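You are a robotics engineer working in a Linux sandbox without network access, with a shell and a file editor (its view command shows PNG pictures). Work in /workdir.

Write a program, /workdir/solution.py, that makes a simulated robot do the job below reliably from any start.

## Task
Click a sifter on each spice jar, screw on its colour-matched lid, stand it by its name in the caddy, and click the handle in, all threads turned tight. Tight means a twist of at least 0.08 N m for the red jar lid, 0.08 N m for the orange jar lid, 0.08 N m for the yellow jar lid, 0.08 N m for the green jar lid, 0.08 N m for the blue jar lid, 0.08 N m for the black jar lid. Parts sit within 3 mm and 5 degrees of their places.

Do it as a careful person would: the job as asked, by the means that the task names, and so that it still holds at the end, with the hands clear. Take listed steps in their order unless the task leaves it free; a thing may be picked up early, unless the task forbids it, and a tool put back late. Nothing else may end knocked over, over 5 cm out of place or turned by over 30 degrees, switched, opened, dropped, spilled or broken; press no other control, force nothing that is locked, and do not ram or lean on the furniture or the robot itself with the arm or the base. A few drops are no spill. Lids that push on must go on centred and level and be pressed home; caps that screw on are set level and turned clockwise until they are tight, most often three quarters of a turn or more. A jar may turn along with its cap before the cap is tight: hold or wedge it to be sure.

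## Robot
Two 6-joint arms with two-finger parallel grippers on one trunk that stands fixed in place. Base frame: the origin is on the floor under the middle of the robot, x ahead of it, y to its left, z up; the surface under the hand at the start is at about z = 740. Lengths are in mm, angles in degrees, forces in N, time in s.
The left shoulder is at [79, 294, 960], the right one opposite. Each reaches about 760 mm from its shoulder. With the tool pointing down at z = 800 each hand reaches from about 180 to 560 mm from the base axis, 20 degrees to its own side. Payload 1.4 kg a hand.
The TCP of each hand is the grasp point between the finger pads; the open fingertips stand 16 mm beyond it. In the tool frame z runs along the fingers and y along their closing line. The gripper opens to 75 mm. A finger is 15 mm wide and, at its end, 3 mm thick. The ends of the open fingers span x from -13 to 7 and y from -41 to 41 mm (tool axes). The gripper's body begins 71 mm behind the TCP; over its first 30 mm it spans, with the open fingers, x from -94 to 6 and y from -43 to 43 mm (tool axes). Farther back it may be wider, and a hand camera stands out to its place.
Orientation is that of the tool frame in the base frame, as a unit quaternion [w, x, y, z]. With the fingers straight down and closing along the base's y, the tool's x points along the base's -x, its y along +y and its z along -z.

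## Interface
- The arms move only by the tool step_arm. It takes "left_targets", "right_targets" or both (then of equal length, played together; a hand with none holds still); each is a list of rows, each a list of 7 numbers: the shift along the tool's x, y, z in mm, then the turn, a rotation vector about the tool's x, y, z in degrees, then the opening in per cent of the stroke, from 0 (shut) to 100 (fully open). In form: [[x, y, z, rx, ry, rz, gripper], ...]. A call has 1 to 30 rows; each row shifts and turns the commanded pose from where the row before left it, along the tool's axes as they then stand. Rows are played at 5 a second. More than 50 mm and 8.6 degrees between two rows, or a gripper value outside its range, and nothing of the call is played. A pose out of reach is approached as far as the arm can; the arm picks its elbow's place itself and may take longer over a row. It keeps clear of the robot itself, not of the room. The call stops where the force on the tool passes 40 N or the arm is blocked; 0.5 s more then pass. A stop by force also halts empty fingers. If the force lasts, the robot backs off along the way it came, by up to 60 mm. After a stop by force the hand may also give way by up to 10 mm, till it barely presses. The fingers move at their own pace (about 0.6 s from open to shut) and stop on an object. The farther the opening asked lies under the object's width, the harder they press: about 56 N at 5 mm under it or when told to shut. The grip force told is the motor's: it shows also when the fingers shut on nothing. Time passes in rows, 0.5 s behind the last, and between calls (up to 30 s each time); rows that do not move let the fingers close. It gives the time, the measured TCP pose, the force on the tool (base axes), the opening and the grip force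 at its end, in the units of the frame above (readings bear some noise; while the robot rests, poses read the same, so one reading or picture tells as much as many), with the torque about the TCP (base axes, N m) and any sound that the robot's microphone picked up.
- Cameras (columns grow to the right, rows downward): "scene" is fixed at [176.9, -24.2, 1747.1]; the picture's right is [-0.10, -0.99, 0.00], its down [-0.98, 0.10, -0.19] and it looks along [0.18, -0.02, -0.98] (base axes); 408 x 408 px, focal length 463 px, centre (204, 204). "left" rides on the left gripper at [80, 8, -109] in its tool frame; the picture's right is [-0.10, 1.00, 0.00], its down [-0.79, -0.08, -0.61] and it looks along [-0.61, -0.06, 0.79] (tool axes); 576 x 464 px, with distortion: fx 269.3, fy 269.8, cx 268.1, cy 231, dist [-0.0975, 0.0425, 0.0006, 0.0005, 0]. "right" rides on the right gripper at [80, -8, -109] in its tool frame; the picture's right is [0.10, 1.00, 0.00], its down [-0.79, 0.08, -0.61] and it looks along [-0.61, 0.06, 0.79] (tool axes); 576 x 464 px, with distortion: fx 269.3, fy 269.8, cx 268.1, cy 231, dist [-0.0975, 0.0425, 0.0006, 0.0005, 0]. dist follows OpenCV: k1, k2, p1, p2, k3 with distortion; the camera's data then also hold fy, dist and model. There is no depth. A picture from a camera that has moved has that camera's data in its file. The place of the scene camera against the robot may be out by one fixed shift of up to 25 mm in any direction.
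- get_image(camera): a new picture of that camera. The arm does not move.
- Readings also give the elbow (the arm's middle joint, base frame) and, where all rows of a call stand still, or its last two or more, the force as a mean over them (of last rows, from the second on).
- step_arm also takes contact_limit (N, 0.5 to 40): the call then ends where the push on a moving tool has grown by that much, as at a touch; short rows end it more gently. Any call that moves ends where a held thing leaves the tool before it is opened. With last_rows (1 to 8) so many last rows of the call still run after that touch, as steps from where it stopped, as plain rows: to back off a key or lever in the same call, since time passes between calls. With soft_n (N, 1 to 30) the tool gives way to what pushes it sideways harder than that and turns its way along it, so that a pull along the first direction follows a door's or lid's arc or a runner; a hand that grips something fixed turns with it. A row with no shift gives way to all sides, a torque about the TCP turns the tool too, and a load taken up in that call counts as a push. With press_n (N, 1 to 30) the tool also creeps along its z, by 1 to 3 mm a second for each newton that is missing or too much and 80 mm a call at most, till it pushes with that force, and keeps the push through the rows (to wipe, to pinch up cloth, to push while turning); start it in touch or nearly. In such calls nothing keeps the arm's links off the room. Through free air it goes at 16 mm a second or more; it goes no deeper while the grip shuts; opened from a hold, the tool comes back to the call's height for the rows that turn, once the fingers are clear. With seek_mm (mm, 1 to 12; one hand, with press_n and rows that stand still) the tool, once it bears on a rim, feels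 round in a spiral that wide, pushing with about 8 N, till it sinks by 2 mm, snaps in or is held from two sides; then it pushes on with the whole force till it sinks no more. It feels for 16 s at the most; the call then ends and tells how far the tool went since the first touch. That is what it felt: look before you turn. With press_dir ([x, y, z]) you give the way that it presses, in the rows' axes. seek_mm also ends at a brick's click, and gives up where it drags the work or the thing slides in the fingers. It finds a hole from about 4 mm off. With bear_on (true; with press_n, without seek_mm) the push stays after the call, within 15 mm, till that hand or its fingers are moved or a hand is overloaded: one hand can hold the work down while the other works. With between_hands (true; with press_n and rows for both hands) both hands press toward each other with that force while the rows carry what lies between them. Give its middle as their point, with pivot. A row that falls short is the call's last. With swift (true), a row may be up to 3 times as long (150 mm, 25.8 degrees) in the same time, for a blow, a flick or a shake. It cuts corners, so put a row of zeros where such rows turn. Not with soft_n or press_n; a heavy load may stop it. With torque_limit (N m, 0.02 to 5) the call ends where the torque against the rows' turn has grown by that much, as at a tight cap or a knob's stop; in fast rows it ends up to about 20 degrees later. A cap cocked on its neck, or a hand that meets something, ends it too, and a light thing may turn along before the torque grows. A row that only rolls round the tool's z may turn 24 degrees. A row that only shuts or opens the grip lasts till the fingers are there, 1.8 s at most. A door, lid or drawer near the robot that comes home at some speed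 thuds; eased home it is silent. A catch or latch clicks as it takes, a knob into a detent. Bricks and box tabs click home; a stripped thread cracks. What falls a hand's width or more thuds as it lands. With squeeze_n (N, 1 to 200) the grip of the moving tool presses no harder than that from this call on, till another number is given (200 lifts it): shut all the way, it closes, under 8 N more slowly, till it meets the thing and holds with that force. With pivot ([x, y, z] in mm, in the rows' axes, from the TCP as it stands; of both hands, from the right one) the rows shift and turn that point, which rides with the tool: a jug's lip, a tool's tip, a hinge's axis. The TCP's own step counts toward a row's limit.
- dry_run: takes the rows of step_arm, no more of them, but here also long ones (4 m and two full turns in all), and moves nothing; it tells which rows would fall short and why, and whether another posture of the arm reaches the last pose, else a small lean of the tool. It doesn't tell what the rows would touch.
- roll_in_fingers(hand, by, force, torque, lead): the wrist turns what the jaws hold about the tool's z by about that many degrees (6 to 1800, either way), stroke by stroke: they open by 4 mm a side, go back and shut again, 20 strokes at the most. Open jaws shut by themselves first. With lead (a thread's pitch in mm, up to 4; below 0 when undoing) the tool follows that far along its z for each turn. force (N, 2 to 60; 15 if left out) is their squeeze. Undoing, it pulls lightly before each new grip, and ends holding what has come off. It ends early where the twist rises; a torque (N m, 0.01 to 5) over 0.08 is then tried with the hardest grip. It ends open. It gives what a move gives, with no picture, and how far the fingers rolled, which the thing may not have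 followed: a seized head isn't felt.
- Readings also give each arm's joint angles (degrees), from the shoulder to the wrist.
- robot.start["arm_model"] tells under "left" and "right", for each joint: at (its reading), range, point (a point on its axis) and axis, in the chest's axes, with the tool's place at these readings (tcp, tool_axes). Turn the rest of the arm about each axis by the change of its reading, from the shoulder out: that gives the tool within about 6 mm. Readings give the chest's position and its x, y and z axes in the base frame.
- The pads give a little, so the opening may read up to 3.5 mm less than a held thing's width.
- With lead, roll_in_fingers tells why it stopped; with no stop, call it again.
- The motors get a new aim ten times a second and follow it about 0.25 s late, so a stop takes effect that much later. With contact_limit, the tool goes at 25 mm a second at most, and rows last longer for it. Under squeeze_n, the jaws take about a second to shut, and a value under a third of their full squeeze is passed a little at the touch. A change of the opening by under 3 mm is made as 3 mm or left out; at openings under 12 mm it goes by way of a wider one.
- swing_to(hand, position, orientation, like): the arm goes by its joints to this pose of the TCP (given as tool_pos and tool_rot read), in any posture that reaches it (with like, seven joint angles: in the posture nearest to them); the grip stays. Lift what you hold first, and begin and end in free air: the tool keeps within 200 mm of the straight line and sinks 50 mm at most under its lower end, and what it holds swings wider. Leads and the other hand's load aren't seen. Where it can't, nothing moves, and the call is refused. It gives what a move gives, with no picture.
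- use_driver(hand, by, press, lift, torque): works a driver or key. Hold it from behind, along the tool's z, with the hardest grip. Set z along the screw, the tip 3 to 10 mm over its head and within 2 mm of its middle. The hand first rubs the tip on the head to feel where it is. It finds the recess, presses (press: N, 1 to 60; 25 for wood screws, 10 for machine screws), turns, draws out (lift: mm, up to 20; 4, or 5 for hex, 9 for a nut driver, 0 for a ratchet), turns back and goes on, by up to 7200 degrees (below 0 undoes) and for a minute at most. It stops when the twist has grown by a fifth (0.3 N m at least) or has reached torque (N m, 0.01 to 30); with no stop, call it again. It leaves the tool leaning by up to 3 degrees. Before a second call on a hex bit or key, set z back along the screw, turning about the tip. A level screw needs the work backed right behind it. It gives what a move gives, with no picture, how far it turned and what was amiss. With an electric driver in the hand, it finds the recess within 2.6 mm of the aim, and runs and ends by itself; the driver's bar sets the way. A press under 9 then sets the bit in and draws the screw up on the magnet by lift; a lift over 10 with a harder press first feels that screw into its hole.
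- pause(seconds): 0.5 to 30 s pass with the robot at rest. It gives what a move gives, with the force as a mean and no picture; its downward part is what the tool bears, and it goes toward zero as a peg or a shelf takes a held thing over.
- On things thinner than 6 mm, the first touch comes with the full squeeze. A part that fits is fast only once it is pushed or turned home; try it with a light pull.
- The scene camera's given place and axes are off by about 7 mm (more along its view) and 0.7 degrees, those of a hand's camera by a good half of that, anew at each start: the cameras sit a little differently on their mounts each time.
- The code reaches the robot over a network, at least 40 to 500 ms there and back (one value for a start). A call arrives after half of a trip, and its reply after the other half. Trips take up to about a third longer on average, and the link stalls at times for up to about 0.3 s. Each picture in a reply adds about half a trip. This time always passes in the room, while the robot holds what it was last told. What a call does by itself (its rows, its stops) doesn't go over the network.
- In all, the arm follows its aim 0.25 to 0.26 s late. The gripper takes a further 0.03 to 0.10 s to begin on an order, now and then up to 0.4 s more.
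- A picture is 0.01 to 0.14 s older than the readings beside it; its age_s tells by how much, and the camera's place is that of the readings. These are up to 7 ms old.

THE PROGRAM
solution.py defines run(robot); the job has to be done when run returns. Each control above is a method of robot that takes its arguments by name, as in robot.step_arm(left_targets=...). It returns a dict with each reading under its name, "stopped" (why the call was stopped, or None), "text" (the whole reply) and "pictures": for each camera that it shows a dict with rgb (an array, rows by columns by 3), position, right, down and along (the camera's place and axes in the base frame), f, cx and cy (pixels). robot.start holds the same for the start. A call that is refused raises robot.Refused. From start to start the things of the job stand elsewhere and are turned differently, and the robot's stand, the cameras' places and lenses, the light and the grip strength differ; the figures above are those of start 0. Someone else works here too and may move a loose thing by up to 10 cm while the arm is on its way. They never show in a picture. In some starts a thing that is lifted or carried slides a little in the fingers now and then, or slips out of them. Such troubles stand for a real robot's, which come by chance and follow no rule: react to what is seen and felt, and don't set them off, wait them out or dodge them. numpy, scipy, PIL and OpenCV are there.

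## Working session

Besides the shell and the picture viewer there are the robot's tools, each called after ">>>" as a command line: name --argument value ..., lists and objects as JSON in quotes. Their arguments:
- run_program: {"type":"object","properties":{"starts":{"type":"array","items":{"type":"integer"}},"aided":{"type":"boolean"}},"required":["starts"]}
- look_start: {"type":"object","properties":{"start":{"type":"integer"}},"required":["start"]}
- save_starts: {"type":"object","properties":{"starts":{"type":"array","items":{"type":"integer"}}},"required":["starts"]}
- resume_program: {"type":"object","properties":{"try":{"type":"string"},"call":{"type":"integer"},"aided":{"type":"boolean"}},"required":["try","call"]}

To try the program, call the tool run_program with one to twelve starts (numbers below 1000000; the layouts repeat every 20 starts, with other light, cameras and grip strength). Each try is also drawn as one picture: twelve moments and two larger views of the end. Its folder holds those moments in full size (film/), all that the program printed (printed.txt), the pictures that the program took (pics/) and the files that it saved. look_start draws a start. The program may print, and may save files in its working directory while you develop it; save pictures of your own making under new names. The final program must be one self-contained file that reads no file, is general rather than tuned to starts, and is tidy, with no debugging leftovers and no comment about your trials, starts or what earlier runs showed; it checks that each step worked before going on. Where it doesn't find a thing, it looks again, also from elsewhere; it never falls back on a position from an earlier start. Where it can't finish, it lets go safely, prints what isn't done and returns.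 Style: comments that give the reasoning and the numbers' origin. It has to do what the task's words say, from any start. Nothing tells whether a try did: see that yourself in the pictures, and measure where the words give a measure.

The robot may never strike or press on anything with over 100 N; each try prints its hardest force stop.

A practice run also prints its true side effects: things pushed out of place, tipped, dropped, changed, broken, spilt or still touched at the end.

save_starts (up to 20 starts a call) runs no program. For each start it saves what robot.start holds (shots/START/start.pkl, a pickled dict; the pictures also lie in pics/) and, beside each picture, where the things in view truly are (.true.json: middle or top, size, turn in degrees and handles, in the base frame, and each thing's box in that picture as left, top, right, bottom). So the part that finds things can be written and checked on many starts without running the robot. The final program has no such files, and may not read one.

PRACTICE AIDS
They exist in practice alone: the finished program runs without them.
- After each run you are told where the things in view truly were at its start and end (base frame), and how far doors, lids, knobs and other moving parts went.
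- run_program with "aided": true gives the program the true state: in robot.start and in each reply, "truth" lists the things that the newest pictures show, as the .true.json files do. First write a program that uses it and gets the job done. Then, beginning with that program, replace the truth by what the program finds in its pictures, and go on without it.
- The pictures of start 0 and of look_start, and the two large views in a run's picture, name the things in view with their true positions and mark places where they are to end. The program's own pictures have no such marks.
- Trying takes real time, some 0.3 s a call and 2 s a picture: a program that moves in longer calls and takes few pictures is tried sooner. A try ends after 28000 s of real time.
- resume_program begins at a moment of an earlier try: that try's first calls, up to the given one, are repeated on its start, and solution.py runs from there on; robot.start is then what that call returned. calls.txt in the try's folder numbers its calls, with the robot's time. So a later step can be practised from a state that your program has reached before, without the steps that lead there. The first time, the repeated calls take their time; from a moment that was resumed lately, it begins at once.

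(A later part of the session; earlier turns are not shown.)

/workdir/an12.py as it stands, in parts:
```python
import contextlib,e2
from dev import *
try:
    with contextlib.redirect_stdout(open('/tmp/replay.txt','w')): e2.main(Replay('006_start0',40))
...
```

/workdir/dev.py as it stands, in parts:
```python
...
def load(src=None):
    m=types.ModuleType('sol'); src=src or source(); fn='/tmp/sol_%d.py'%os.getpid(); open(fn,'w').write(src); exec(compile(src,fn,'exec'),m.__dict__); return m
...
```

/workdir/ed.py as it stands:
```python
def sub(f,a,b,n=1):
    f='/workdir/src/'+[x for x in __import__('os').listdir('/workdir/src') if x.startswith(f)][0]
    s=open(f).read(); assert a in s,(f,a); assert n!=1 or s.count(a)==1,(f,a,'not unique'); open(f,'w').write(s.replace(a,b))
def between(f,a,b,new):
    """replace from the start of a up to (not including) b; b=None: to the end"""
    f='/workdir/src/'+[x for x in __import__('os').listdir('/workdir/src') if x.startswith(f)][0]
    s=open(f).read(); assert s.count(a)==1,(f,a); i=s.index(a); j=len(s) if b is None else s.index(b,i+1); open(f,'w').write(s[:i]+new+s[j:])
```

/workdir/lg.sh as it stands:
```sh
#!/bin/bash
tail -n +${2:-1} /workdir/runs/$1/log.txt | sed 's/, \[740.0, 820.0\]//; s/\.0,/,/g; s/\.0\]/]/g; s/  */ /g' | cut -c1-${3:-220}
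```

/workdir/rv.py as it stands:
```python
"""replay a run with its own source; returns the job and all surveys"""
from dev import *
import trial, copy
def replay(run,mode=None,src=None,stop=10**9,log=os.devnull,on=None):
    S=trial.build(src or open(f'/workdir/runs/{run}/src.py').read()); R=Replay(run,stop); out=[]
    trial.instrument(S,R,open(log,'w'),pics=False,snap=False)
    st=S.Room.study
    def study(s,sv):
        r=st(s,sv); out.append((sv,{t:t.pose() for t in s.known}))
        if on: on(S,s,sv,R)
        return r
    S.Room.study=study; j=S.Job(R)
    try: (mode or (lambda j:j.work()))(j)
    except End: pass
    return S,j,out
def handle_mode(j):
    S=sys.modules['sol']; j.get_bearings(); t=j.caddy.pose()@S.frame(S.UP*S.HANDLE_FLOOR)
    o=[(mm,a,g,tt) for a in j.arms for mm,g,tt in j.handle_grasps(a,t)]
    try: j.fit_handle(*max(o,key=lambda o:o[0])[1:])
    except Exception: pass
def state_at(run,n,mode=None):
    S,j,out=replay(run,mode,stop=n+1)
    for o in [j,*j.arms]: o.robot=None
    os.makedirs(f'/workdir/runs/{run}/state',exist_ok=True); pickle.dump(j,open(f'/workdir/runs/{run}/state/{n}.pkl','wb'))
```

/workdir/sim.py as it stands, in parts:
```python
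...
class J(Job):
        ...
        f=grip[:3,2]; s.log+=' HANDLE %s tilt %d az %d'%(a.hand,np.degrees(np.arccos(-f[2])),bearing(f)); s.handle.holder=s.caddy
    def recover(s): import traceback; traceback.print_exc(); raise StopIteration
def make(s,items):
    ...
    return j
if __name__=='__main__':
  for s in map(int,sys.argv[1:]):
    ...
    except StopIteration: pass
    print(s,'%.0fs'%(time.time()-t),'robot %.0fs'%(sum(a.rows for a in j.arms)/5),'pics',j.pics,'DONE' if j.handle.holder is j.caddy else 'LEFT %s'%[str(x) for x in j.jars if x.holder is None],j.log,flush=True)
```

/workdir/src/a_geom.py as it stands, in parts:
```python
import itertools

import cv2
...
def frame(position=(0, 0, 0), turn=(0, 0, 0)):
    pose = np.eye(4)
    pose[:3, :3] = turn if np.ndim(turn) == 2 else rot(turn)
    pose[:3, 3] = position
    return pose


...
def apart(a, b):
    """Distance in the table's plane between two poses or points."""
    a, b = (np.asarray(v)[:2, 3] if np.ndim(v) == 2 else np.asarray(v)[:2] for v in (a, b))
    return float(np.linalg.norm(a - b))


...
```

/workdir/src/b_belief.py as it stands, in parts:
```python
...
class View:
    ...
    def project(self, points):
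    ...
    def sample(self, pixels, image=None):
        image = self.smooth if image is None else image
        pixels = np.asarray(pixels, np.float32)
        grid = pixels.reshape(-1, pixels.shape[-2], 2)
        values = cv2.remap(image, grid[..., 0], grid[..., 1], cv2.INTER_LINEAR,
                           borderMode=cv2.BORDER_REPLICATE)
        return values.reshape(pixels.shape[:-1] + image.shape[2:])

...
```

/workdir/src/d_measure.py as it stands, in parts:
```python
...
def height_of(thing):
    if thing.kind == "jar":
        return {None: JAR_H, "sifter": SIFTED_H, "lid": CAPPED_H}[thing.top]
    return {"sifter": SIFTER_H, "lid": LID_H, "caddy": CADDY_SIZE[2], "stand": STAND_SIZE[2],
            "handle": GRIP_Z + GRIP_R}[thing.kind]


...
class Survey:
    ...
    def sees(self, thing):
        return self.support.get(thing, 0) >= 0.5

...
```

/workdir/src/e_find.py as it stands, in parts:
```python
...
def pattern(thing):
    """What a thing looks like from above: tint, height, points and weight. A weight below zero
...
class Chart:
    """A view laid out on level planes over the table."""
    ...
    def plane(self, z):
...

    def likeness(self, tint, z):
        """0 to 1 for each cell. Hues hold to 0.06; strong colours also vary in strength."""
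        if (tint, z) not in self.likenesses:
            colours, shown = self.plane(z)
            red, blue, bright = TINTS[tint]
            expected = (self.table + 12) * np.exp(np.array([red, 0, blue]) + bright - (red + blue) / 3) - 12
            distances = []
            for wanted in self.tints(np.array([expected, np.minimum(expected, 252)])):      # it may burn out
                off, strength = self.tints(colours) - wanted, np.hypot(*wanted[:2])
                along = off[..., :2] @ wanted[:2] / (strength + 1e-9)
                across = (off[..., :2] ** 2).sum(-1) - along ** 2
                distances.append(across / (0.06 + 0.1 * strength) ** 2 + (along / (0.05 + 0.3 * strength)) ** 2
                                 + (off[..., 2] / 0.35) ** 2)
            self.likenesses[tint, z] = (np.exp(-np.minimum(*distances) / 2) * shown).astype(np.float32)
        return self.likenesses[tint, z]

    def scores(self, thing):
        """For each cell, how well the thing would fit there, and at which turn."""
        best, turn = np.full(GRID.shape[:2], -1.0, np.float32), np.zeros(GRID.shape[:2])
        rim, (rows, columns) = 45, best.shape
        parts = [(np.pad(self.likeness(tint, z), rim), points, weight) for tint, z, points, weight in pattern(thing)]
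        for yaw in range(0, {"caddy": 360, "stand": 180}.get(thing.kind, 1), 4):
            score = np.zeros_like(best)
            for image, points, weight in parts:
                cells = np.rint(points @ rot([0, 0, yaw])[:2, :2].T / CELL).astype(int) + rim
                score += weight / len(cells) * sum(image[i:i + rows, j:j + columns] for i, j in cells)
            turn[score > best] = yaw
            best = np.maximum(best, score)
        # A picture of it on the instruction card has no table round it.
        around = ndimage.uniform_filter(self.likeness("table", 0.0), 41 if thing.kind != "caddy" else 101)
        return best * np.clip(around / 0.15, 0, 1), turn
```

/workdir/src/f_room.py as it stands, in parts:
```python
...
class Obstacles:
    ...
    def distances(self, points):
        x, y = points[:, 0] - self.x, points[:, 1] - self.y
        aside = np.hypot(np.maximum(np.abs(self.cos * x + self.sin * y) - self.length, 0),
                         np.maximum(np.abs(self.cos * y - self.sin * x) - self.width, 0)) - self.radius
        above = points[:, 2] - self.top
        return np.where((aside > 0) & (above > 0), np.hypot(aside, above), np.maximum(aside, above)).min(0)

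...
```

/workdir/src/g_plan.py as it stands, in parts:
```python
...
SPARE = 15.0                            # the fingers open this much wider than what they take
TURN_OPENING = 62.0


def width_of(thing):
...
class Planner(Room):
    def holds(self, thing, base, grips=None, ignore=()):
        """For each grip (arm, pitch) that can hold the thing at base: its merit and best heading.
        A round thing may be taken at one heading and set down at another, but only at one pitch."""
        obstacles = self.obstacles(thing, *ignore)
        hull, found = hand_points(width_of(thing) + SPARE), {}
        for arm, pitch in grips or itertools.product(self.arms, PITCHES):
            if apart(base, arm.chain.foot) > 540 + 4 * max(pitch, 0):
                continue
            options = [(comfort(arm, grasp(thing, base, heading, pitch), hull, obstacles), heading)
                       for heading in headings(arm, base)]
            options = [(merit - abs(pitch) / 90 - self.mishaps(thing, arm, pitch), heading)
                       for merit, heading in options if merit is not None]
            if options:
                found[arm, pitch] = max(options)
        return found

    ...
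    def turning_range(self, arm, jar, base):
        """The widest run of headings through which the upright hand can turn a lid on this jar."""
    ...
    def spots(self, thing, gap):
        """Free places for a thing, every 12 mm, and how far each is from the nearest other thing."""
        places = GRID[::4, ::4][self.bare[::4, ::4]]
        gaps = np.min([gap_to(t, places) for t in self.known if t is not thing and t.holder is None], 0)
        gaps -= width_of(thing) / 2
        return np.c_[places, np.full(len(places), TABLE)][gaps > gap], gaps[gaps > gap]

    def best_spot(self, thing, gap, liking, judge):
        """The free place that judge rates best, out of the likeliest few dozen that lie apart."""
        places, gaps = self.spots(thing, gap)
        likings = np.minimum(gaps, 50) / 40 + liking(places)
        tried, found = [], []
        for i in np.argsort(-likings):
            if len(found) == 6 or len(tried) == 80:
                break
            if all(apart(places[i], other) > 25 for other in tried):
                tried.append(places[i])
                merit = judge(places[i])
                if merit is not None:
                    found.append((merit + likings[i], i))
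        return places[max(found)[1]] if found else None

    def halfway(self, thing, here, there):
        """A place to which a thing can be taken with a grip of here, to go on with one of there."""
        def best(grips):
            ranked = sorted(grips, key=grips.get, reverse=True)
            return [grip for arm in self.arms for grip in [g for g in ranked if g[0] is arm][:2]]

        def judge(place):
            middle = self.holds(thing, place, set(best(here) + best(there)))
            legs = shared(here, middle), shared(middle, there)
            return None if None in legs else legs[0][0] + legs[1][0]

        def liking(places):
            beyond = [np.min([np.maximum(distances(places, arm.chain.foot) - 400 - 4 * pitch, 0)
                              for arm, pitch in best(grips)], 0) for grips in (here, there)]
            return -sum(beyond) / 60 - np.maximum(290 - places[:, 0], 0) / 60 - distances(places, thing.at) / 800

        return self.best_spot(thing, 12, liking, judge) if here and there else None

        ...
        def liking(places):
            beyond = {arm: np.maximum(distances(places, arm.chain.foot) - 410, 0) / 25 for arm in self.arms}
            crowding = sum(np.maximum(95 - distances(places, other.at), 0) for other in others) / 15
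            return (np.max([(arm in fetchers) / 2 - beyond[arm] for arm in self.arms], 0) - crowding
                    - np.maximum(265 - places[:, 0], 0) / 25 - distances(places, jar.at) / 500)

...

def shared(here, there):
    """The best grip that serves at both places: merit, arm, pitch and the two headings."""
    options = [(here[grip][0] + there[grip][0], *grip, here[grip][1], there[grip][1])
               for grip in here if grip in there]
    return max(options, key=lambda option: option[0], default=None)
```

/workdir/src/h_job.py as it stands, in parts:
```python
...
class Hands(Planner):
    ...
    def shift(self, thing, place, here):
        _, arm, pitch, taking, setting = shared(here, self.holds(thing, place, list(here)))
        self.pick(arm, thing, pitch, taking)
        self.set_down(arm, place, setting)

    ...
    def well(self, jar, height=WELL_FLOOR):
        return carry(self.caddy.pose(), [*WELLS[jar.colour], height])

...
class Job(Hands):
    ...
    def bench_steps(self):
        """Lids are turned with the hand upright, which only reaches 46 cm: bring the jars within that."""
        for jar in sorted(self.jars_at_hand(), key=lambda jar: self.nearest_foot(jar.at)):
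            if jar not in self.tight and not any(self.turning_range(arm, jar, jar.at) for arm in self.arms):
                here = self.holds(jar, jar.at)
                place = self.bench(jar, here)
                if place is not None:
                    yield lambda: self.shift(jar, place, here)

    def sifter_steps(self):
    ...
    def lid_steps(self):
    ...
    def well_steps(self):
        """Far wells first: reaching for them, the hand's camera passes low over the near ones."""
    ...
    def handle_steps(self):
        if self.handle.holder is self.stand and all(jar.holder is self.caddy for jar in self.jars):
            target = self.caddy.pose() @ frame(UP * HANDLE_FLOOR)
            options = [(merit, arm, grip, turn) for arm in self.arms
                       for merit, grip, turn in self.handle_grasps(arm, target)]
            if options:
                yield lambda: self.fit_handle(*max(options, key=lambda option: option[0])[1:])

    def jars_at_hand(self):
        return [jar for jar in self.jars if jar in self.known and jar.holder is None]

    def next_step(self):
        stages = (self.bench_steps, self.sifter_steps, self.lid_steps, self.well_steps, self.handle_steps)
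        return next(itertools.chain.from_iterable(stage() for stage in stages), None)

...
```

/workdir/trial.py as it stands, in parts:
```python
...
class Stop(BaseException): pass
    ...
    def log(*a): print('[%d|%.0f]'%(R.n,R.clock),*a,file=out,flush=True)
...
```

View /workdir/v/a.png

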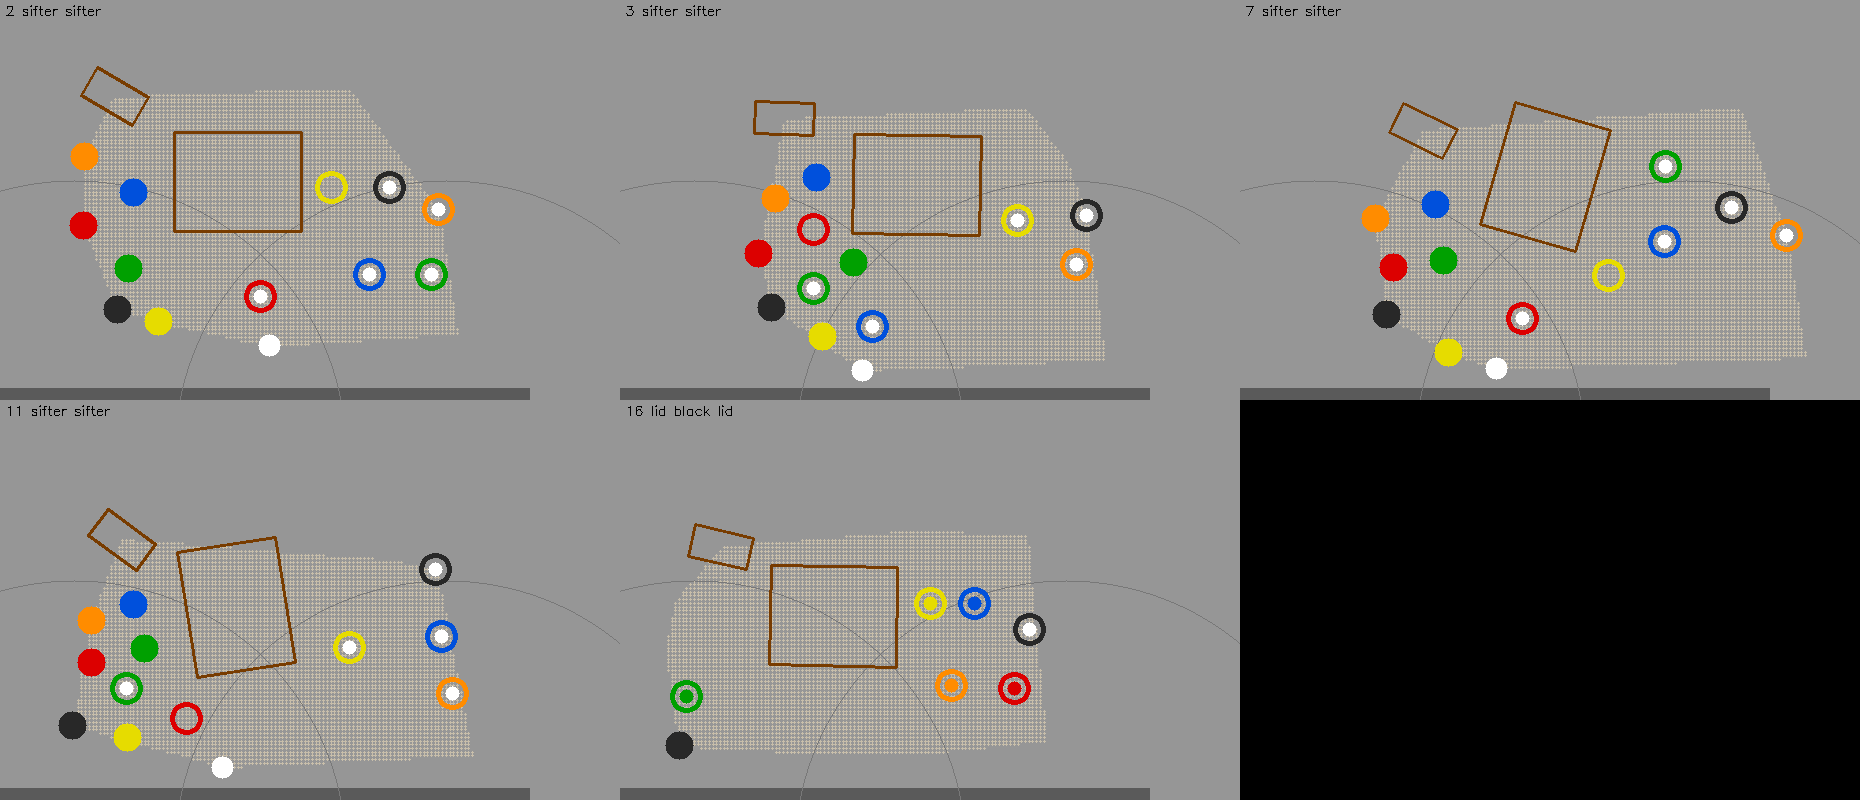

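```bash
cd /workdir; cat > e7.py <<'EOF'
from ed import *
sub('a_','import itertools\n','import contextlib\nimport itertools\n')
between('g_','    def best_spot(','    def halfway(','''    @contextlib.contextmanager
    def supposing(self, thing, place):
        """Plan as if a thing stood at place."""
        rough, holder = thing.rough, thing.holder
        thing.rough, thing.holder = frame(place - self.belief.mean[thing.index[:3]]), None
        yield
        thing.rough, thing.holder = rough, holder

    def loose(self):
        return [t for t in self.known if t.holder is None and t.kind in ("sifter", "lid", "jar")]

    def ease(self, thing, grips):
        """How well a thing can be taken where it stands; a jar's lid also needs room to be turned."""
        merit = max([-1.5] + [merit for merit, _ in self.holds(thing, thing.at, grips).values()])
        if thing.kind == "jar":
            return merit / 3 + 3 * (thing in self.tight or self.turnable(thing))
        return merit

    def turnable(self, jar):
        return any(self.turning_range(arm, jar, jar.at) for arm in self.arms)

    def best_spot(self, thing, gap, liking, judge):
        """The free place that judge rates best and that least hinders the work on its neighbours,
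        out of the likeliest hundred that lie apart."""
        unhindered = {}

        def hindrance(place):
            total = 0.0
            for other in self.loose():
                # The hand stands out 115 mm from what it holds.
                if other is not thing and apart(other.at, place) < 115 + 2 * LID_R:
                    if other not in unhindered:
                        with self.supposing(thing, NOWHERE):
                            grips = foremost(self.holds(other, other.at))
                            unhindered[other] = grips, self.ease(other, grips)
                    with self.supposing(thing, place):
                        total += unhindered[other][1] - self.ease(other, unhindered[other][0])
            return total

        places, gaps = self.spots(thing, gap)
        likings = np.minimum(gaps, 50) / 40 + liking(places)
        tried, found, harmless = [], [], 0
        for i in np.argsort(-likings):
            if harmless == 5 or len(tried) == 100:
                break
            if all(apart(places[i], other) > 25 for other in tried):
                tried.append(places[i])
                merit = judge(places[i])
                if merit is not None:
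                    harm = hindrance(places[i])
                    found.append((merit + likings[i] - 2 * harm, i))
                    harmless += harm < 0.7
        return places[max(found)[1]] if found else None

''')
sub('g_','''        def best(grips):
            ranked = sorted(grips, key=grips.get, reverse=True)
            return [grip for arm in self.arms for grip in [g for g in ranked if g[0] is arm][:2]]

        def judge(place):
            middle = self.holds(thing, place, set(best(here) + best(there)))
''','''        def judge(place):
            middle = self.holds(thing, place, dict.fromkeys(foremost(here) + foremost(there)))
''')
sub('g_','for arm, pitch in best(grips)], 0)','for arm, pitch in foremost(grips)], 0)')
sub('g_','''def shared(here, there):''','''def foremost(grips):
    """The two best grips of each arm."""
    ranked = sorted(grips, key=lambda grip: -grips[grip][0])
    return [grip for hand in SIDE for grip in [g for g in ranked if g[0].hand == hand][:2]]


def shared(here, there):''')
sub('g_','''        for arm, pitch in grips or itertools.product(self.arms, PITCHES):''','''        for arm, pitch in itertools.product(self.arms, PITCHES) if grips is None else grips:''')
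sub('g_','TURN_OPENING = 62.0\n','TURN_OPENING = 62.0\nNOWHERE = np.array([5000.0, 0.0, TABLE])\n')
sub('h_','not any(self.turning_range(arm, jar, jar.at) for arm in self.arms)','not self.turnable(jar)')
between('h_','    def next_step(self):','    def recover(','''    def clearing_steps(self, needs):
        """The hand can't get to these things at these places: move away what stands in its way."""
        for thing, base in needs:
            for other in self.loose():
                if other is thing or apart(other.at, base) > 200 or self.holds(thing, base):
                    continue
                with self.supposing(other, NOWHERE):
                    grips = foremost(self.holds(thing, base))
                here = self.holds(other, other.at)

                def judge(place):
                    leg = shared(here, self.holds(other, place, foremost(here)))
                    with self.supposing(other, place):
                        return leg[0] + 3 * self.ease(other, []) if leg and self.holds(thing, base, grips) else None

                if grips and here:
                    place = self.best_spot(other, 15, lambda places: -distances(places, other.at) / 300, judge)
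                    if place is not None:
                        yield lambda: self.shift(other, place, here)

    def steps(self):
        """All that can be done next, in the task's order. Only what can't be done at all is passed over."""
        def where(things):
            return [(thing, thing.at) for thing in things if thing in self.loose()]

        yield from self.bench_steps()
        yield from self.sifter_steps()
        yield from self.clearing_steps(where(self.sifters))
        yield from self.lid_steps()
        yield from self.clearing_steps(where(self.lids + [jar for jar in self.jars if jar not in self.tight]))
        yield from self.well_steps()
        ready = [jar for jar in self.jars_at_hand() if jar in self.tight]
        yield from self.clearing_steps(where(ready) + [(jar, self.well(jar)) for jar in ready])
        yield from self.handle_steps()

    def next_step(self):
        return next(self.steps(), None)

''')
EOF
python e7.py; cat > simall.sh <<'EOF'
export OMP_NUM_THREADS=1; python sim.py 0 1 2 3 4 5 6 7 8 9 > /tmp/s1.txt 2>&1 & python sim.py 10 11 12 13 14 15 16 17 18 19 > /tmp/s2.txt 2>&1; wait; cat /tmp/s1.txt /tmp/s2.txt | cut -c1-${1:-420}
EOF
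python - <<'EOF'
s=open('/workdir/sim.py').read()
s=s.replace("""j.log,flush=True)""","""'' if ordered(j.log) else 'ORDER',j.log,flush=True)""").replace("if __name__==","""def ordered(log):
    import re; seq=[{'s':0,'l':1,'j':2}[re.match(r'[LR](?:[a-z]{3})?([slj])-?\\d',w).group(1)] for w in log.split('HANDLE')[0].split() if '>' not in w]
    return seq==sorted(seq)
if __name__==""")
open('/workdir/sim.py','w').write(s)
EOF
bash simall.sh
```

```text
0 18s robot 665s pics 100 DONE   Rredj0>(348,-276) Rgrej10>(300,-360) Rblaj20>(264,-228) Rs-12 Rs10 Rs0 Rs0 Rs0 Rs0 Ryell0/200 Lgrel0>(300,12) Lblul0>(336,-72) Rblal-12>(252,-108) Rgrel0/200 Rblul0/200 Rblal0/200 Lredl0>(300,12) Loral28>(312,-84) Rredl0/200 Roral0/200 Lyelj28 Roraj28 Rredj20 Rbluj20 Lblaj28 Rgrej0 HANDLE left tilt 24 az -87
1 18s robot 648s pics 97 DONE   Rblaj20>(372,-228) Rgrej20>(324,-312) Rredj45>(372,-48) Rs0 Rs0 Rs40 Rs0 Rs10 Rs0 Ryell0/200 Lgrel0>(288,24) Lredl0/200 Lblul0>(252,-84) Lblal20>(288,-180) Loral35>(372,36) Rgrel0/200 Roral0/200 Rblul0/200 Rblal0/200 Lblaj40 Ryelj35 Rbluj45 Roraj28 Rgrej35 Lredj10 HANDLE left tilt 42 az -144
2 19s robot 634s pics 97 DONE   Rredj35>(348,-276) Rgrej45>(264,-228) Rs0 Rs0 Rs-12 Rs20 Rs0 Rs10 Ryell0/200 Lgrel0>(300,12) Lblul0>(348,-84) Lblal0>(252,-72) Lredl0>(288,108) Loral0>(348,-24) Rredl0/200 Rblal0/200 Rblul0/200 Roral0/200 Rgrel0/200 Rblaj20 Lbluj28 Lgrej28 Ryelj10 Roraj20 Rredj28 HANDLE left tilt 24 az -96
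3 22s robot 627s pics 91 DONE   Rredj0>(276,-276) Rbluj10>(348,120) Rgrej28>(516,-276) Rs-12 Rs-12 Rs-12 Rs0 Rs0 Ls0 Lblul0/200 Lredl0>(312,-36) Loral10>(336,-132) Rredl0/200 Roral0/200 Rgrel0/200 Rblal0/200 Ryell0/200 Rgrej28 Rbluj20 Rblaj10 Rredj10 Roraj0 Ryelj0 HANDLE left tilt 29 az -112
4 18s robot 629s pics 94 DONE   Rbluj10>(324,-396) Rredj28>(264,-48) Rgrej28>(276,-312) Rblaj45>(480,-300) Rs-12 Rs20 Rs10 Rs0 Rs0 Rs0 Ryell0/200 Rgrel0/200 Rblal0/200 Rblul35>(324,-132) Rblul0/200 Loral10>(324,-132) Lredl0/200 Roral0/200 Rgrej20 Rbluj20 Rblaj10 Lredj10 Roraj0 Ryelj0 HANDLE left tilt 48 az -96
5 18s robot 611s pics 94 DONE   Rs0 Rs0 Rs0 Rs10 Rs0 Rs20 Lgrel20>(360,-36) Lblul45>(312,-120) Lblal20>(336,24) Lredl35>(288,-180) Loral50>(432,24) Lyell0>(300,-48) Rredl0/200 Rblul0/200 Ryell0/200 Rgrel0/200 Rblal0/180 Roral0/170 Rgrej28 Rredj28 Rbluj20 Roraj10 Rblaj0 Ryelj0 HANDLE right tilt 59 az -55
6 22s robot 651s pics 100 DONE   Rredj0>(300,-324) Rgrej20>(264,-240) Rs-12 Rs-12 Rs0 Rs-12 Rs0 Rs0 Lgrel0>(288,24) Lblul28>(288,-120) Lblal0>(264,-48) Lredl0>(300,96) Loral20>(252,-168) Ryell10>(492,-156) Rgrel0/200 Rredl0/200 Ryell0/200 Rblal0/200 Rblul0/200 Roral0/200 Rredj28 Rgrej20 Roraj20 Rbluj0 Ryelj10 Rblaj0 HANDLE left tilt 18 az -40
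7 14s robot 629s pics 94 DONE   Rredj20>(456,-348) Rblaj28>(360,-372) Rs-12 Rs-12 Rs40 Rs-12 Rs0 Rs0 Rgrel0/200 Rblal0/200 Lblul0>(336,-12) Lredl20>(288,-96) Roral40>(300,-480) Rblul0/200 Rredl0/200 Roral0/200 Lyell-12>(300,12) Ryell0/200 Rredj28 Rgrej20 Roraj20 Rbluj10 Ryelj10 Rblaj0 HANDLE left tilt 48 az -64
8 11s robot 615s pics 91 DONE   Rredj20>(348,-432) Rgrej28>(288,-348) Rs0 Rs0 Rs0 Rs0 Rs0 Rs0 Ryell0/200 Rblal0/200 Rgrel0/200 Lblul0>(360,-36) Lredl0>(288,24) Loral20>(312,-120) Rblul0/200 Rredl0/200 Roral0/200 Rblaj28 Ryelj20 Rbluj20 Roraj10 Rgrej10 Rredj0 HANDLE left tilt 59 az -55
9 18s robot 642s pics 97 DONE   Rblaj10>(312,-312) Rbluj10>(456,-192) Rgrej10>(276,-108) Rredj40>(372,240) Rs0 Rs20 Rs0 Rs0 Rs0 Ls0 Lredl0/200 Lgrel0/200 Lblul0>(324,0) Rblal28>(300,-204) Rblul0/200 Rblal0/200 Ryell0/200 Loral28>(324,0) Roral0/200 Rblaj28 Lbluj40 Lgrej20 Lyelj20 Roraj28 Lredj0 HANDLE left tilt 24 az -96
10 18s robot 634s pics 97 DONE   Rredj0>(336,-360) Rblaj20>(480,-288) Rgrej35>(444,-168) Rs0 Rs0 Rs0 Rs0 Rs0 Rs0 Ryell0/200 Rblal0/200 Lgrel0>(324,0) Lblul0>(300,-96) Lredl20>(312,-192) Loral20>(372,-132) Rgrel0/200 Rblul0/200 Rredl0/200 Roral0/200 Rblaj35 Rbluj28 Ryelj20 Rgrej28 Roraj28 Rredj0 HANDLE left tilt 59 az -136
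11 23s robot 671s pics 97 DONE   Rredj10>(288,144) Rgrej20>(456,-204) Rs0 Rs-12 Rs-12 Rs-12 Rs10 Ls0 Lredl0/200 Lgrel0>(288,-24) Lblul0>(288,-120) Lblal28>(300,-216) Loral0>(264,48) Ryell20>(444,-96) Rgrel0/200 Rblul0/200 Ryell0/200 Rblal0/200 Roral0/200 Rgrej28 Lredj10 Rbluj10 Roraj20 Rblaj0 Ryelj10 HANDLE left tilt 18 az -15
12 15s robot 618s pics 94 DONE   Rredj20>(288,-276) Rgrej28>(276,-372) Rs0 Rs0 Rs20 Rs0 Rs0 Rs0 Ryell0/200 Rgrel0/200 Lblul0>(300,12) Lblal0>(300,-84) Lredl20>(288,-180) Loral28>(348,-144) Rblul0/200 Rblal0/200 Rredl0/200 Roral0/200 Rgrej20 Rbluj20 Rblaj0 Rredj10 Roraj0 Ryelj0 HANDLE left tilt 29 az -120
13 21s robot 654s pics 100 DONE   Rblaj20>(360,-204) Rredj45>(396,192) Rgrej40>(336,-300) Rs0 Rs0 Rs0 Rs0 Rs10 Ls0 Lredl0/200 Lgrel0>(324,0) Lblul0>(324,-96) Lblal20>(408,-84) Loral10>(396,12) Lyell0>(324,96) Rblul0/200 Rblal0/200 Roral0/200 Rgrel0/200 Ryell0/200 Rbluj40 Lgrej50 Rblaj35 Roraj28 Lredj28 Ryelj28 HANDLE left tilt 42 az -80
14 21s robot 656s pics 97 DONE   Rblaj20>(276,60) Rgrej20>(360,108) Rredj40>(468,-300) Rs10 Rs0 Rs0 Rs0 Rs0 Ls10 Lgrel0/200 Lblal0/200 Lblul0>(360,-48) Lredl0>(276,-84) Loral20>(288,-180) Lyell20>(372,-132) Rblul0/200 Roral0/200 Rredl0/200 Ryell0/200 Lyelj45 Lblaj40 Roraj35 Lbluj50 Rredj20 Lgrej10 HANDLE left tilt 42 az -55
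15 22s robot 677s pics 97 DONE   Rredj10>(276,-288) Rblaj28>(348,-216) Rgrej45>(384,84) Rs0 Rs0 Rs0 Rs0 Rs0 Ls0 Lgrel0/200 Lblul10>(312,-36) Lblal0>(276,36) Lredl10>(264,-120) Loral0>(384,-60) Rredl0/200 Rblal0/200 Rblul0/200 Roral0/200 Ryell0/200 Ryelj35 Lblaj35 Roraj28 Rbluj35 Rredj10 Lgrej0 HANDLE left tilt 36 az -168
16 24s robot 693s pics 103 DONE   Rblaj20>(420,-240) Rredj20>(324,-216) Lgrej35>(240,-168) Rs-12 Rs-12 Rs-12 Rs0 Rs0 Rs10 Lgrel0>(288,24) Lblul0>(288,120) Lblal-12>(348,-60) Lredl20>(252,-36) Loral0>(324,72) Ryell28>(516,-240) Ryell0/200 Rredl0/200 Rblal0/200 Rblul0/200 Rgrel0/170 Roral0/200 Rblaj20 Rbluj28 Lgrej10 Ryelj10 Roraj20 Rredj28 HANDLE left tilt 11 az -136
17 17s robot 623s pics 94 DONE   Rgrej20>(336,-240) Rredj20>(312,36) Rs0 Rs0 Rs0 Ls-12 Rs0 Rs20 Rgrel0/200 Lblul0>(324,-84) Lredl0/200 Lblal-12>(264,-156) Loral28>(372,-156) Lyell0>(288,-24) Rblal0/200 Rblul0/200 Roral0/200 Ryell0/200 Rblaj35 Ryelj28 Rbluj28 Roraj28 Lredj10 Rgrej20 HANDLE left tilt 29 az -48
18 23s robot 657s pics 100 DONE   Rredj20>(384,-180) Rblaj28>(264,144) Rgrej40>(276,-252) Rs0 Rs0 Rs-12 Rs0 Rs0 Ls0 Lblal0/200 Lgrel0>(324,0) Lblul10>(300,-96) Lredl0>(276,60) Loral0>(360,84) Lyell10>(360,-60) Rblul0/200 Rgrel0/200 Ryell0/200 Roral0/200 Rredl0/200 Rbluj28 Rblaj20 Lgrej35 Roraj20 Ryelj10 Rredj28 HANDLE left tilt 18 az -104
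19 16s robot 654s pics 97 DONE   Rgrej10>(348,-288) Rredj20>(324,-384) Rblaj45>(384,-24) Rs0 Rs0 Rs0 Rs0 Rs0 Rs0 Ryell0/200 Lgrel0>(288,24) Lblal0/200 Lblul40>(312,-132) Lredl0>(288,-60) Loral35>(288,-216) Rgrel0/200 Rblul0/200 Roral0/200 Rredl0/200 Rgrej28 Rbluj20 Rblaj20 Rredj20 Roraj0 Ryelj0 HANDLE left tilt 36 az -104
```

```bash
cd /workdir; cat sh.py; cat t2.py; python sh.py c3 s1 016_start8:r65,r66,r74; ./lg.sh 016_start8 1 170 | grep -n "pic 6[3-9]\|pic 7[0-6]" | head -20
```

```text
"""sh.py run:pic[:x0,y0,x1,y1] ... -> v/a.png (annotated pictures; coordinates in the 2x image)"""
from dev import *
ims=[]; cols=2; sc=1
for a in sys.argv[1:]:
    if a[0]=='c': cols=int(a[1:]); continue
    if a[0]=='s': sc=float(a[1:]); continue
    p=a.split(':'); run=p[0] if '_' in p[0] else glob.glob(f'runs/{p[0]}_*')[0][5:]
    for k in p[1].split(','):
        raw=k[0]=='r'; k=int(k.lstrip('r'))
        im=cv2.resize(cv2.imread(pic_files(run)[k-1]),None,fx=2,fy=2,interpolation=cv2.INTER_CUBIC) if raw else cv2.imread(f'runs/{run}/ann/{k:03d}.jpg')
        if len(p)>2: x0,y0,x1,y1=map(int,p[2].split(',')); im=im[y0:y1,x0:x1]
        im=cv2.resize(im,None,fx=sc,fy=sc,interpolation=cv2.INTER_AREA if sc<1 else cv2.INTER_CUBIC)
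        ims.append(cv2.putText(im.copy(),f'{run} {k}',(5,16),0,.5,(0,0,255),1))
sheet(ims,cols)
from fd import *
ims=[]
for s in (3,5,7,8,13,14,15,16):
    r=f'012_start{s}'; c=calls(r); F=Fake(with_rgb(r,-1,c[0][2]),None); room=Room(F); k=-1; A={a.hand:a for a in room.arms}; out=''
    for name,kw,rep in c[1:]:
        if name=='step_arm': A['left' if 'left_targets' in kw else 'right'].note(rep)
        else:
            k+=1; F.pic=with_rgb(r,k,rep)['pictures'][kw['camera']]; t=time.time()
            sv=room.look_from_above() if kw['camera']=='scene' else room.look(A[kw['camera']])
            e=errors(room,truth(s)); m=np.nanmedian(e,0); d=np.linalg.norm(e-m,axis=1); sup=[sv.support[t] for t in sv.support if sv.visible[t]>.5]
            out+=' | %s %.1f sup %.2f/%.2f n%d %s %.1fs'%(m.round(),d.max(),np.median(sup),min(sup),len(sup),[str(t) for t in room.missed],time.time()-t)
            if k in(1,2): ims.append(draw(S,sv,1.4 ))
    print(s,out, A["right"].finger_sightings,room.belief.mean[A["right"].mount])
sheet([ims[i] for i in (0,1,3,8,9,11)],3)
260:[394|811] pic 63 left n=2 sup=0.98 dhand [ 0.3 -0.1 0.1] held 1.00 d[1.5 0.1 0.8 0. 0.1 0. ] cpu 0.1
261:[398|818] pic 64 left n=2 sup=0.98 dhand [ 0.3 -0.4 -0.6] cpu 0.1
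265:[401|830] pic 65 right n=2 sup=0.50 dhand [ 0.3 -0.3 0. ] MISSED orange lid cpu 0.2
269:[403|835] pic 66 scene n=12 sup=0.90 MISSED orange lid cpu 0.3
273:[405|842] pic 67 right n=2 sup=0.96 dhand [ 0.3 -0.1 0. ] cpu 0.1
277:[412|856] pic 68 right n=6 sup=0.93 dhand [-0.4 -0. -0. ] held 1.00 d[ 0.1 0.2 -0.2 -0. 0.1 0. ] cpu 0.2
278:[414|859] pic 69 right n=5 sup=0.99 dhand [0.1 0.2 0.3] held 1.00 d[ 0. 0. -0. -0. -0.1 0. ] cpu 0.2
305:[457|954] pic 70 right n=6 sup=0.93 dhand [ 0. 0.4 -0.3] cpu 0.2
309:[459|961] pic 71 right n=1 sup=1.00 dhand [ 0.3 -0.3 -0.1] cpu 0.1
313:[466|976] pic 72 right n=5 sup=0.94 dhand [ 0.4 -0. 0.3] held 1.00 d[-0.1 0.2 -0.3 0. 0.5 -0. ] cpu 0.2
314:[468|979] pic 73 right n=4 sup=0.93 dhand [-0.1 0.1 0.3] held 1.00 d[ 0. 0. -0. -0. 0.3 0. ] cpu 0.2
343:[513|1077] pic 74 right n=5 sup=0.90 dhand [0.5 0.3 0.1] cpu 0.2
347:[515|1083] pic 75 right n=1 sup=0.00 dhand [-0.1 0. -0.1] MISSED orange lid cpu 0.1
351:[517|1088] pic 76 scene n=10 sup=0.87 MISSED orange lid cpu 0.2
```

View /workdir/v/a.png

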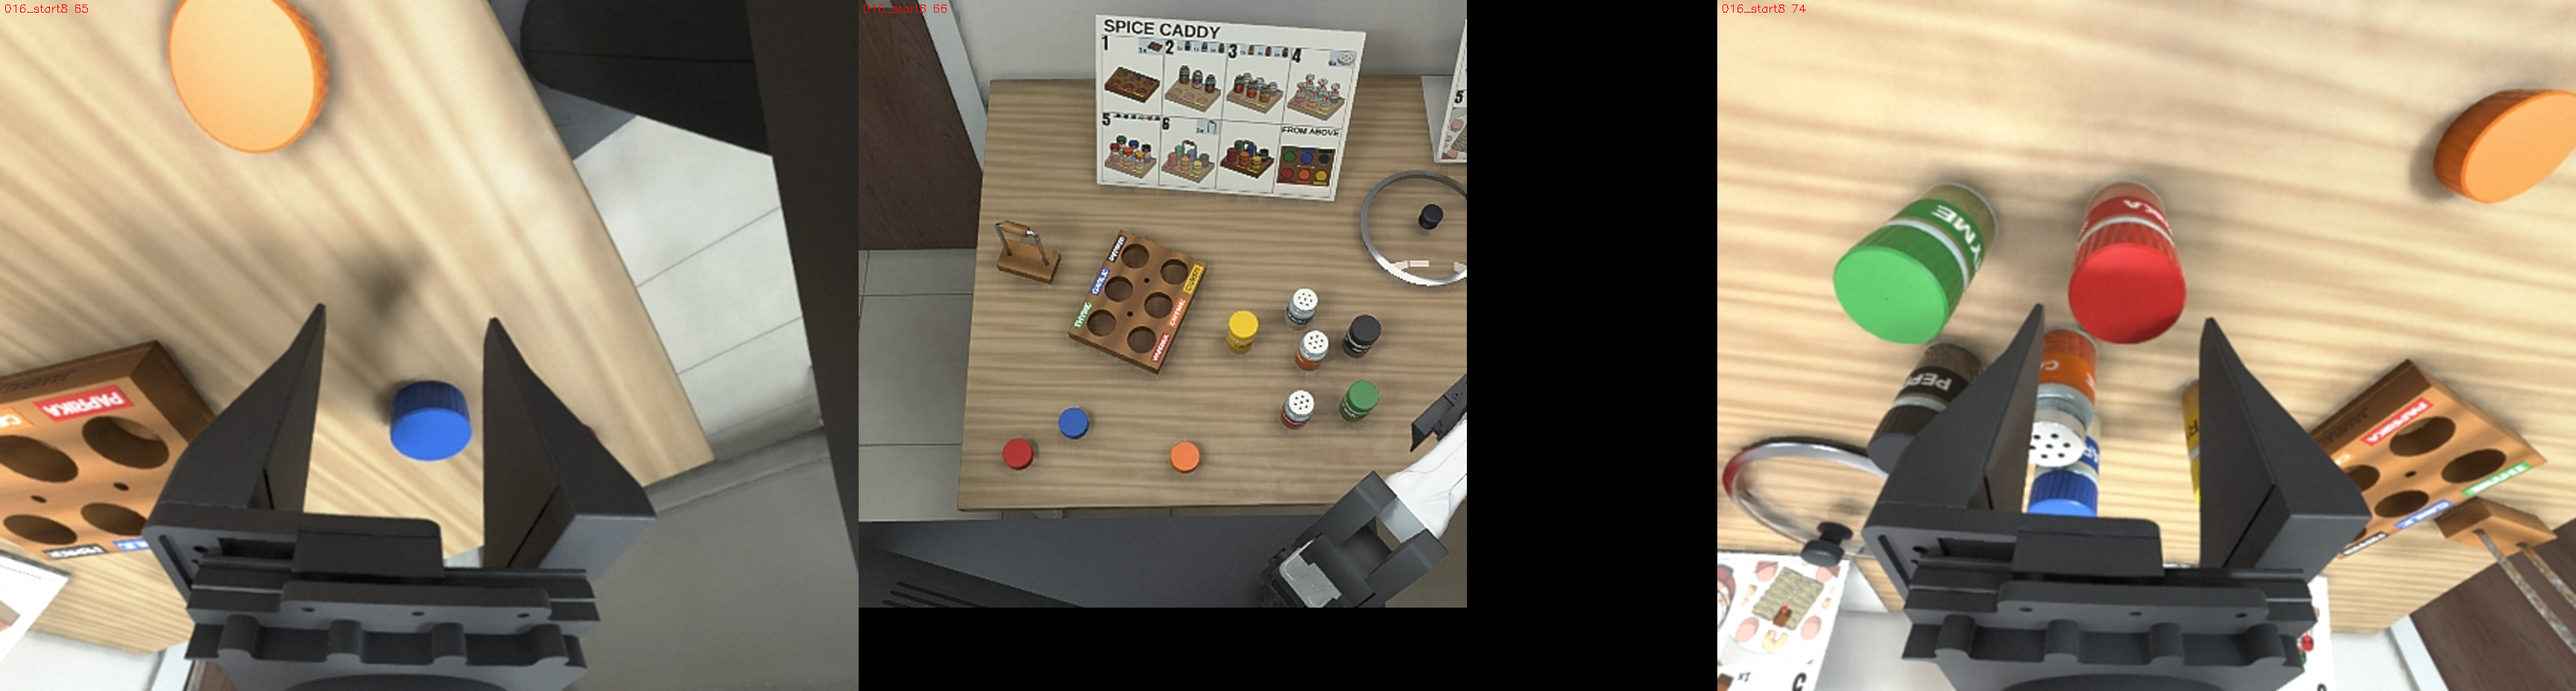

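```bash
cd /workdir; cat fd.py; cat > e7.py <<'EOF'
from ed import *
between('e_','    def likeness(self, tint, z):','            distances = []','''    def likeness(self, tint, z, sheen=0.0):
        """0 to 1 for each cell. Hues hold to 0.06; strong colours also vary in strength."""
        if (tint, z, sheen) not in self.likenesses:
            colours, shown = self.plane(z)
            # Light adds up before the picture's gamma of about 2.
            expected = np.sqrt(self.colour(tint) ** 2 + sheen * self.colour("white") ** 2)
''')
sub('e_','''            self.likenesses[tint, z] = (np''','''            self.likenesses[tint, z, sheen] = (np''')
sub('e_','''        return self.likenesses[tint, z]
''','''        return self.likenesses[tint, z, sheen]
''')
sub('e_','''    def likeness(self''','''    def colour(self, tint):
        red, blue, bright = TINTS[tint]
        return (self.table + 12) * np.exp(np.array([red, 0, blue]) + bright - (red + blue) / 3) - 12

    def likeness(self''')
between('e_','        parts = [(np.pad(','            turn[score > best]','''        # A lid's glossy top may mirror a lamp, which washes its colour out.
        sheens = (0.0, 0.06, 0.18, 0.4) if "lid" in (thing.kind, thing.top) else (0.0,)
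        for sheen, yaw in itertools.product(sheens, range(0, {"caddy": 360, "stand": 180}.get(thing.kind, 1), 4)):
            score = np.full_like(best, -0.4 * sheen)
            for tint, z, points, weight in pattern(thing):
                image = np.pad(self.likeness(tint, z, sheen), rim)
                cells = np.rint(points @ rot([0, 0, yaw])[:2, :2].T / CELL).astype(int) + rim
                score += weight / len(cells) * sum(image[i:i + rows, j:j + columns] for i, j in cells)
''')
EOF
python e7.py; cat > t4.py <<'EOF'
"""colour scores of lids at their believed places in all pictures of a run"""
import rv; from dev import *
N=load()
for run in sys.argv[1:]:
    rows=[]
    def on(S,s,sv,R):
        ch=N.Chart(sv.view)
        if ch.table is None: return
        for t in s.known:
            if t.holder is None and 'lid' in (t.kind,t.top) and (sv.visible.get(t,0)>.8):
                at=t.at
                if t in s.missed: continue
                near=np.linalg.norm(N.GRID-at[:2],axis=-1)
                sc=ch.scores(t)[0]; others=np.min([np.linalg.norm(N.GRID-o.at[:2],axis=-1) for o in s.known],0)
                rows.append((R.k,sv.view.dist.any(),t.colour,sc[near<6].max(),sc[(others>45)&(near<170)].max()))
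        if run=='016_start8' and R.k in (64,65,73,75):
            t=s.lids_by_colour['orange']; sc=ch.scores(t)[0]; c=np.unravel_index(sc.argmax(),sc.shape); print(R.k+1,sc.max(),N.GRID[c])
    rv.replay(run,on=on)
    for hand in (False,True):
        for c in N.WELLS:
            v=np.array([r[3:] for r in rows if r[1]==hand and r[2]==c])
            if len(v): print(run,'hand' if hand else 'scene',c,len(v),'own',np.percentile(v[:,0],[0,10,50]),'false max',v[:,1].max().round(2))
EOF
OMP_NUM_THREADS=1 python t4.py 016_start8; ls runs | tail -12
```

```text
from dev import *
S=load(); globals().update({k:v for k,v in S.__dict__.items() if not k.startswith('__')})
COL=dict(paprika='red',cayenne='orange',curry='yellow',thyme='green',garlic='blue',pepper='black')
def truth(s):
    tr=json.load(open(glob.glob(f'/workdir/shots/{s%20}/pics/*scene.true.json')[0])); return tr['things'] if isinstance(tr,dict) else tr
def errors(room,tr):
    out=[]
    for t in tr:
        n=t['name'].split(); k=n[-1]; c=COL.get(n[0]) if k=='jar' else n[0] if k=='lid' else None
        m=[th for th in room.known if th.kind==k and th.colour==c]
        out.append(min([th.at[:2]-t['centre'][:2] for th in m],key=np.linalg.norm) if m else [np.nan]*2)
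    return np.array(out)
class Fake:
    def __init__(s,start,pic): s.start=start; s.pic=pic
    def get_image(s,camera): return {'pictures':{camera:s.pic}}
if __name__=='__main__':
  ims=[]; L={}
  for s in range(20):
    st=pickle.load(open(f'shots/{s}/start.pkl','rb')); pic=st['pictures']['scene']
    if s in (3,5,7,8,13,14,15,16):
        r=f'012_start{s}'; pic=with_rgb(r,0,[x for x in calls(r) if x[0]=='get_image'][0][2])['pictures']['scene']
    room=Room(Fake(st,pic)); t=time.time(); sv=room.look_from_above(); e=errors(room,truth(s)); m=np.nanmedian(e,0); d=np.linalg.norm(e-m,axis=1)
    print(s,'%.1fs'%(time.time()-t),'shift',m,'max',np.sort(d[d==d])[-3:],'unknown',[str(t) for t in room.things if t not in room.known],'stand',room.stand.rough is not None and (room.stand.at[:2]-m,round(bearing(room.stand.pose()[:3,0])),round(sv.support[room.stand],2)))
    L[s]=[(t.kind,t.colour,t.at[:2]-m,bearing(t.pose()[:3,0])) for t in room.known]; ims.append(draw(S,sv))
  pickle.dump(L,open('layouts0.pkl','wb')); sheet([ims[i] for i in (0,2,4,10,11,12)],3)
65 0.37854284 [270. -81.]
66 0.35727292 [ 303. -198.]
the orange lid isn't to be seen in its place
74 0.2446765 [ 345. -162.]
76 0.5443903 [ 267. -174.]
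the orange lid isn't to be seen in its place
the orange lid isn't to be seen in its place
the orange lid isn't to be seen in its place
the orange lid isn't to be seen in its place
016_start8 scene green 5 own [0.77 0.78 0.78] false max 0.17
016_start8 scene blue 5 own [0.8  0.8  0.81] false max 0.21
016_start8 scene black 5 own [0.66 0.66 0.67] false max 0.47
016_start8 scene red 5 own [0.74 0.74 0.75] false max 0.03
016_start8 scene orange 1 own [0.86 0.86 0.86] false max 0.07
016_start8 scene yellow 5 own [0.83 0.83 0.84] false max 0.31
016_start8 hand green 13 own [0.28 0.48 0.85] false max 0.22
016_start8 hand blue 15 own [0.13 0.41 0.76] false max 0.28
016_start8 hand black 11 own [0.   0.7  0.79] false max 0.36
016_start8 hand red 15 own [0.21 0.48 0.73] false max 0.15
016_start8 hand orange 10 own [0.38 0.51 0.61] false max 0.24
016_start8 hand yellow 11 own [0.05 0.1  0.64] false max 0.28
012_start7
012_start8
013_start0
014_start0
014_start6
015_start0
015_start6
016_start13
016_start3
016_start6
016_start8
017_start13
```

```bash
cd /workdir; cat > t5.py <<'EOF'
"""collect (lid colour, table colour) samples"""
import rv; from dev import *
N=load(); rows=[]
for run in ['016_start8','016_start3','016_start6','015_start0']:
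    def on(S,s,sv,R):
        ch=N.Chart(sv.view)
        if ch.table is None: return
        items=[(t.colour,t.at+N.UP*N.height_of(t)) for t in s.known if t.holder is None and 'lid' in (t.kind,t.top) and sv.visible.get(t,0)>.8 and sv.sees(t)]
        if run=='016_start8' and R.k in (64,65,73,75): items.append(('orange',np.array([268,-172,762.])))
        for c,p in items:
            px=sv.view.project(N.arc(10,0,12)[0]+p); rows.append((run,R.k+1,sv.view.dist.any(),c,np.median(sv.view.sample(px),0),ch.table))
    try: rv.replay(run,on=on)
    except Exception as e: print(run,e)
pickle.dump(rows,open('lidcol.pkl','wb'))
EOF
OMP_NUM_THREADS=1 python t5.py | grep -v "to be seen"; python - <<'EOF'
import pickle,numpy as np
np.set_printoptions(precision=2,suppress=True,linewidth=200)
rows=pickle.load(open('/workdir/lidcol.pkl','rb'))
for c in ('orange','yellow'):
  for r in [r for r in rows if r[3]==c and r[0]=='016_start8']:
    l=np.log((r[4]+12)/(r[5]+12)); print(c,r[1],int(r[2]),r[4].round(),r[5].round(),np.array([l[0]-l[1],l[2]-l[1],l.mean()]))
EOF
```

```text
the black jar has been moved
orange 2 0 [225. 111.  34.] [142. 124.  98.] [ 0.53 -0.78 -0.18]
orange 3 1 [254. 162.  71.] [200. 174. 140.] [ 0.29 -0.55 -0.15]
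orange 4 1 [249. 125.  42.] [146. 118.  86.] [ 0.45 -0.65 -0.01]
orange 5 1 [237. 119.  46.] [151. 132. 107.] [ 0.52 -0.63 -0.13]
orange 7 1 [255. 139.  36.] [151. 127.  97.] [ 0.41 -0.89 -0.08]
orange 9 1 [255. 140.  36.] [156. 134. 100.] [ 0.42 -0.89 -0.12]
orange 12 1 [249. 131.  32.] [164. 141. 112.] [ 0.46 -0.96 -0.24]
orange 53 1 [255. 166.  72.] [222. 184. 151.] [ 0.23 -0.57 -0.21]
orange 57 1 [255. 176.  96.] [192. 161. 127.] [ 0.19 -0.33  0.04]
orange 63 1 [239. 122.  30.] [185. 160. 129.] [ 0.49 -0.96 -0.4 ]
orange 65 1 [184.  89.  19.] [173. 138. 108.] [ 0.45 -0.96 -0.56]
orange 65 1 [61. 52. 43.] [173. 138. 108.] [-0.09  0.06 -0.85]
orange 66 1 [250. 212. 149.] [188. 159. 128.] [-0.01 -0.14  0.23]
orange 74 1 [78. 57. 41.] [218. 190. 144.] [ 0.14  0.   -1.03]
orange 76 1 [253. 212. 146.] [202. 171. 134.] [ 0.01 -0.12  0.17]
yellow 2 0 [233. 198.  51.] [142. 124.  98.] [ 0.03 -0.99  0.11]
yellow 3 1 [255. 255. 138.] [200. 174. 140.] [-0.13 -0.37  0.19]
yellow 6 1 [254. 220.  58.] [200. 175. 140.] [ 0.01 -0.99 -0.11]
yellow 8 1 [248. 236.  68.] [175. 157. 126.] [-0.05 -0.93  0.06]
yellow 11 1 [255. 255. 145.] [190. 176. 143.] [-0.08 -0.34  0.21]
yellow 27 1 [231. 202.  50.] [171. 153. 122.] [ 0.02 -1.03 -0.08]
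yellow 44 1 [242. 202.  38.] [180. 162. 127.] [ 0.07 -1.23 -0.18]
yellow 48 1 [223. 183.  34.] [202. 179. 142.] [ 0.07 -1.23 -0.36]
yellow 52 1 [255. 255.  71.] [171. 144.  96.] [-0.16 -0.79  0.22]
yellow 67 0 [234. 201.  58.] [147. 128. 100.] [ 0.02 -0.89  0.12]
yellow 71 1 [235. 238.  86.] [173. 141. 100.] [-0.2  -0.62  0.22]
yellow 73 1 [248. 251. 124.] [208. 180. 140.] [-0.15 -0.43  0.12]
yellow 74 1 [255. 255. 131.] [218. 190. 144.] [-0.13 -0.37  0.11]
yellow 77 0 [236. 203.  58.] [150. 131. 102.] [ 0.02 -0.89  0.12]
yellow 79 0 [234. 201.  58.] [149. 130. 102.] [ 0.02 -0.9   0.11]
yellow 81 0 [235. 203.  58.] [150. 131. 102.] [ 0.01 -0.89  0.12]
```

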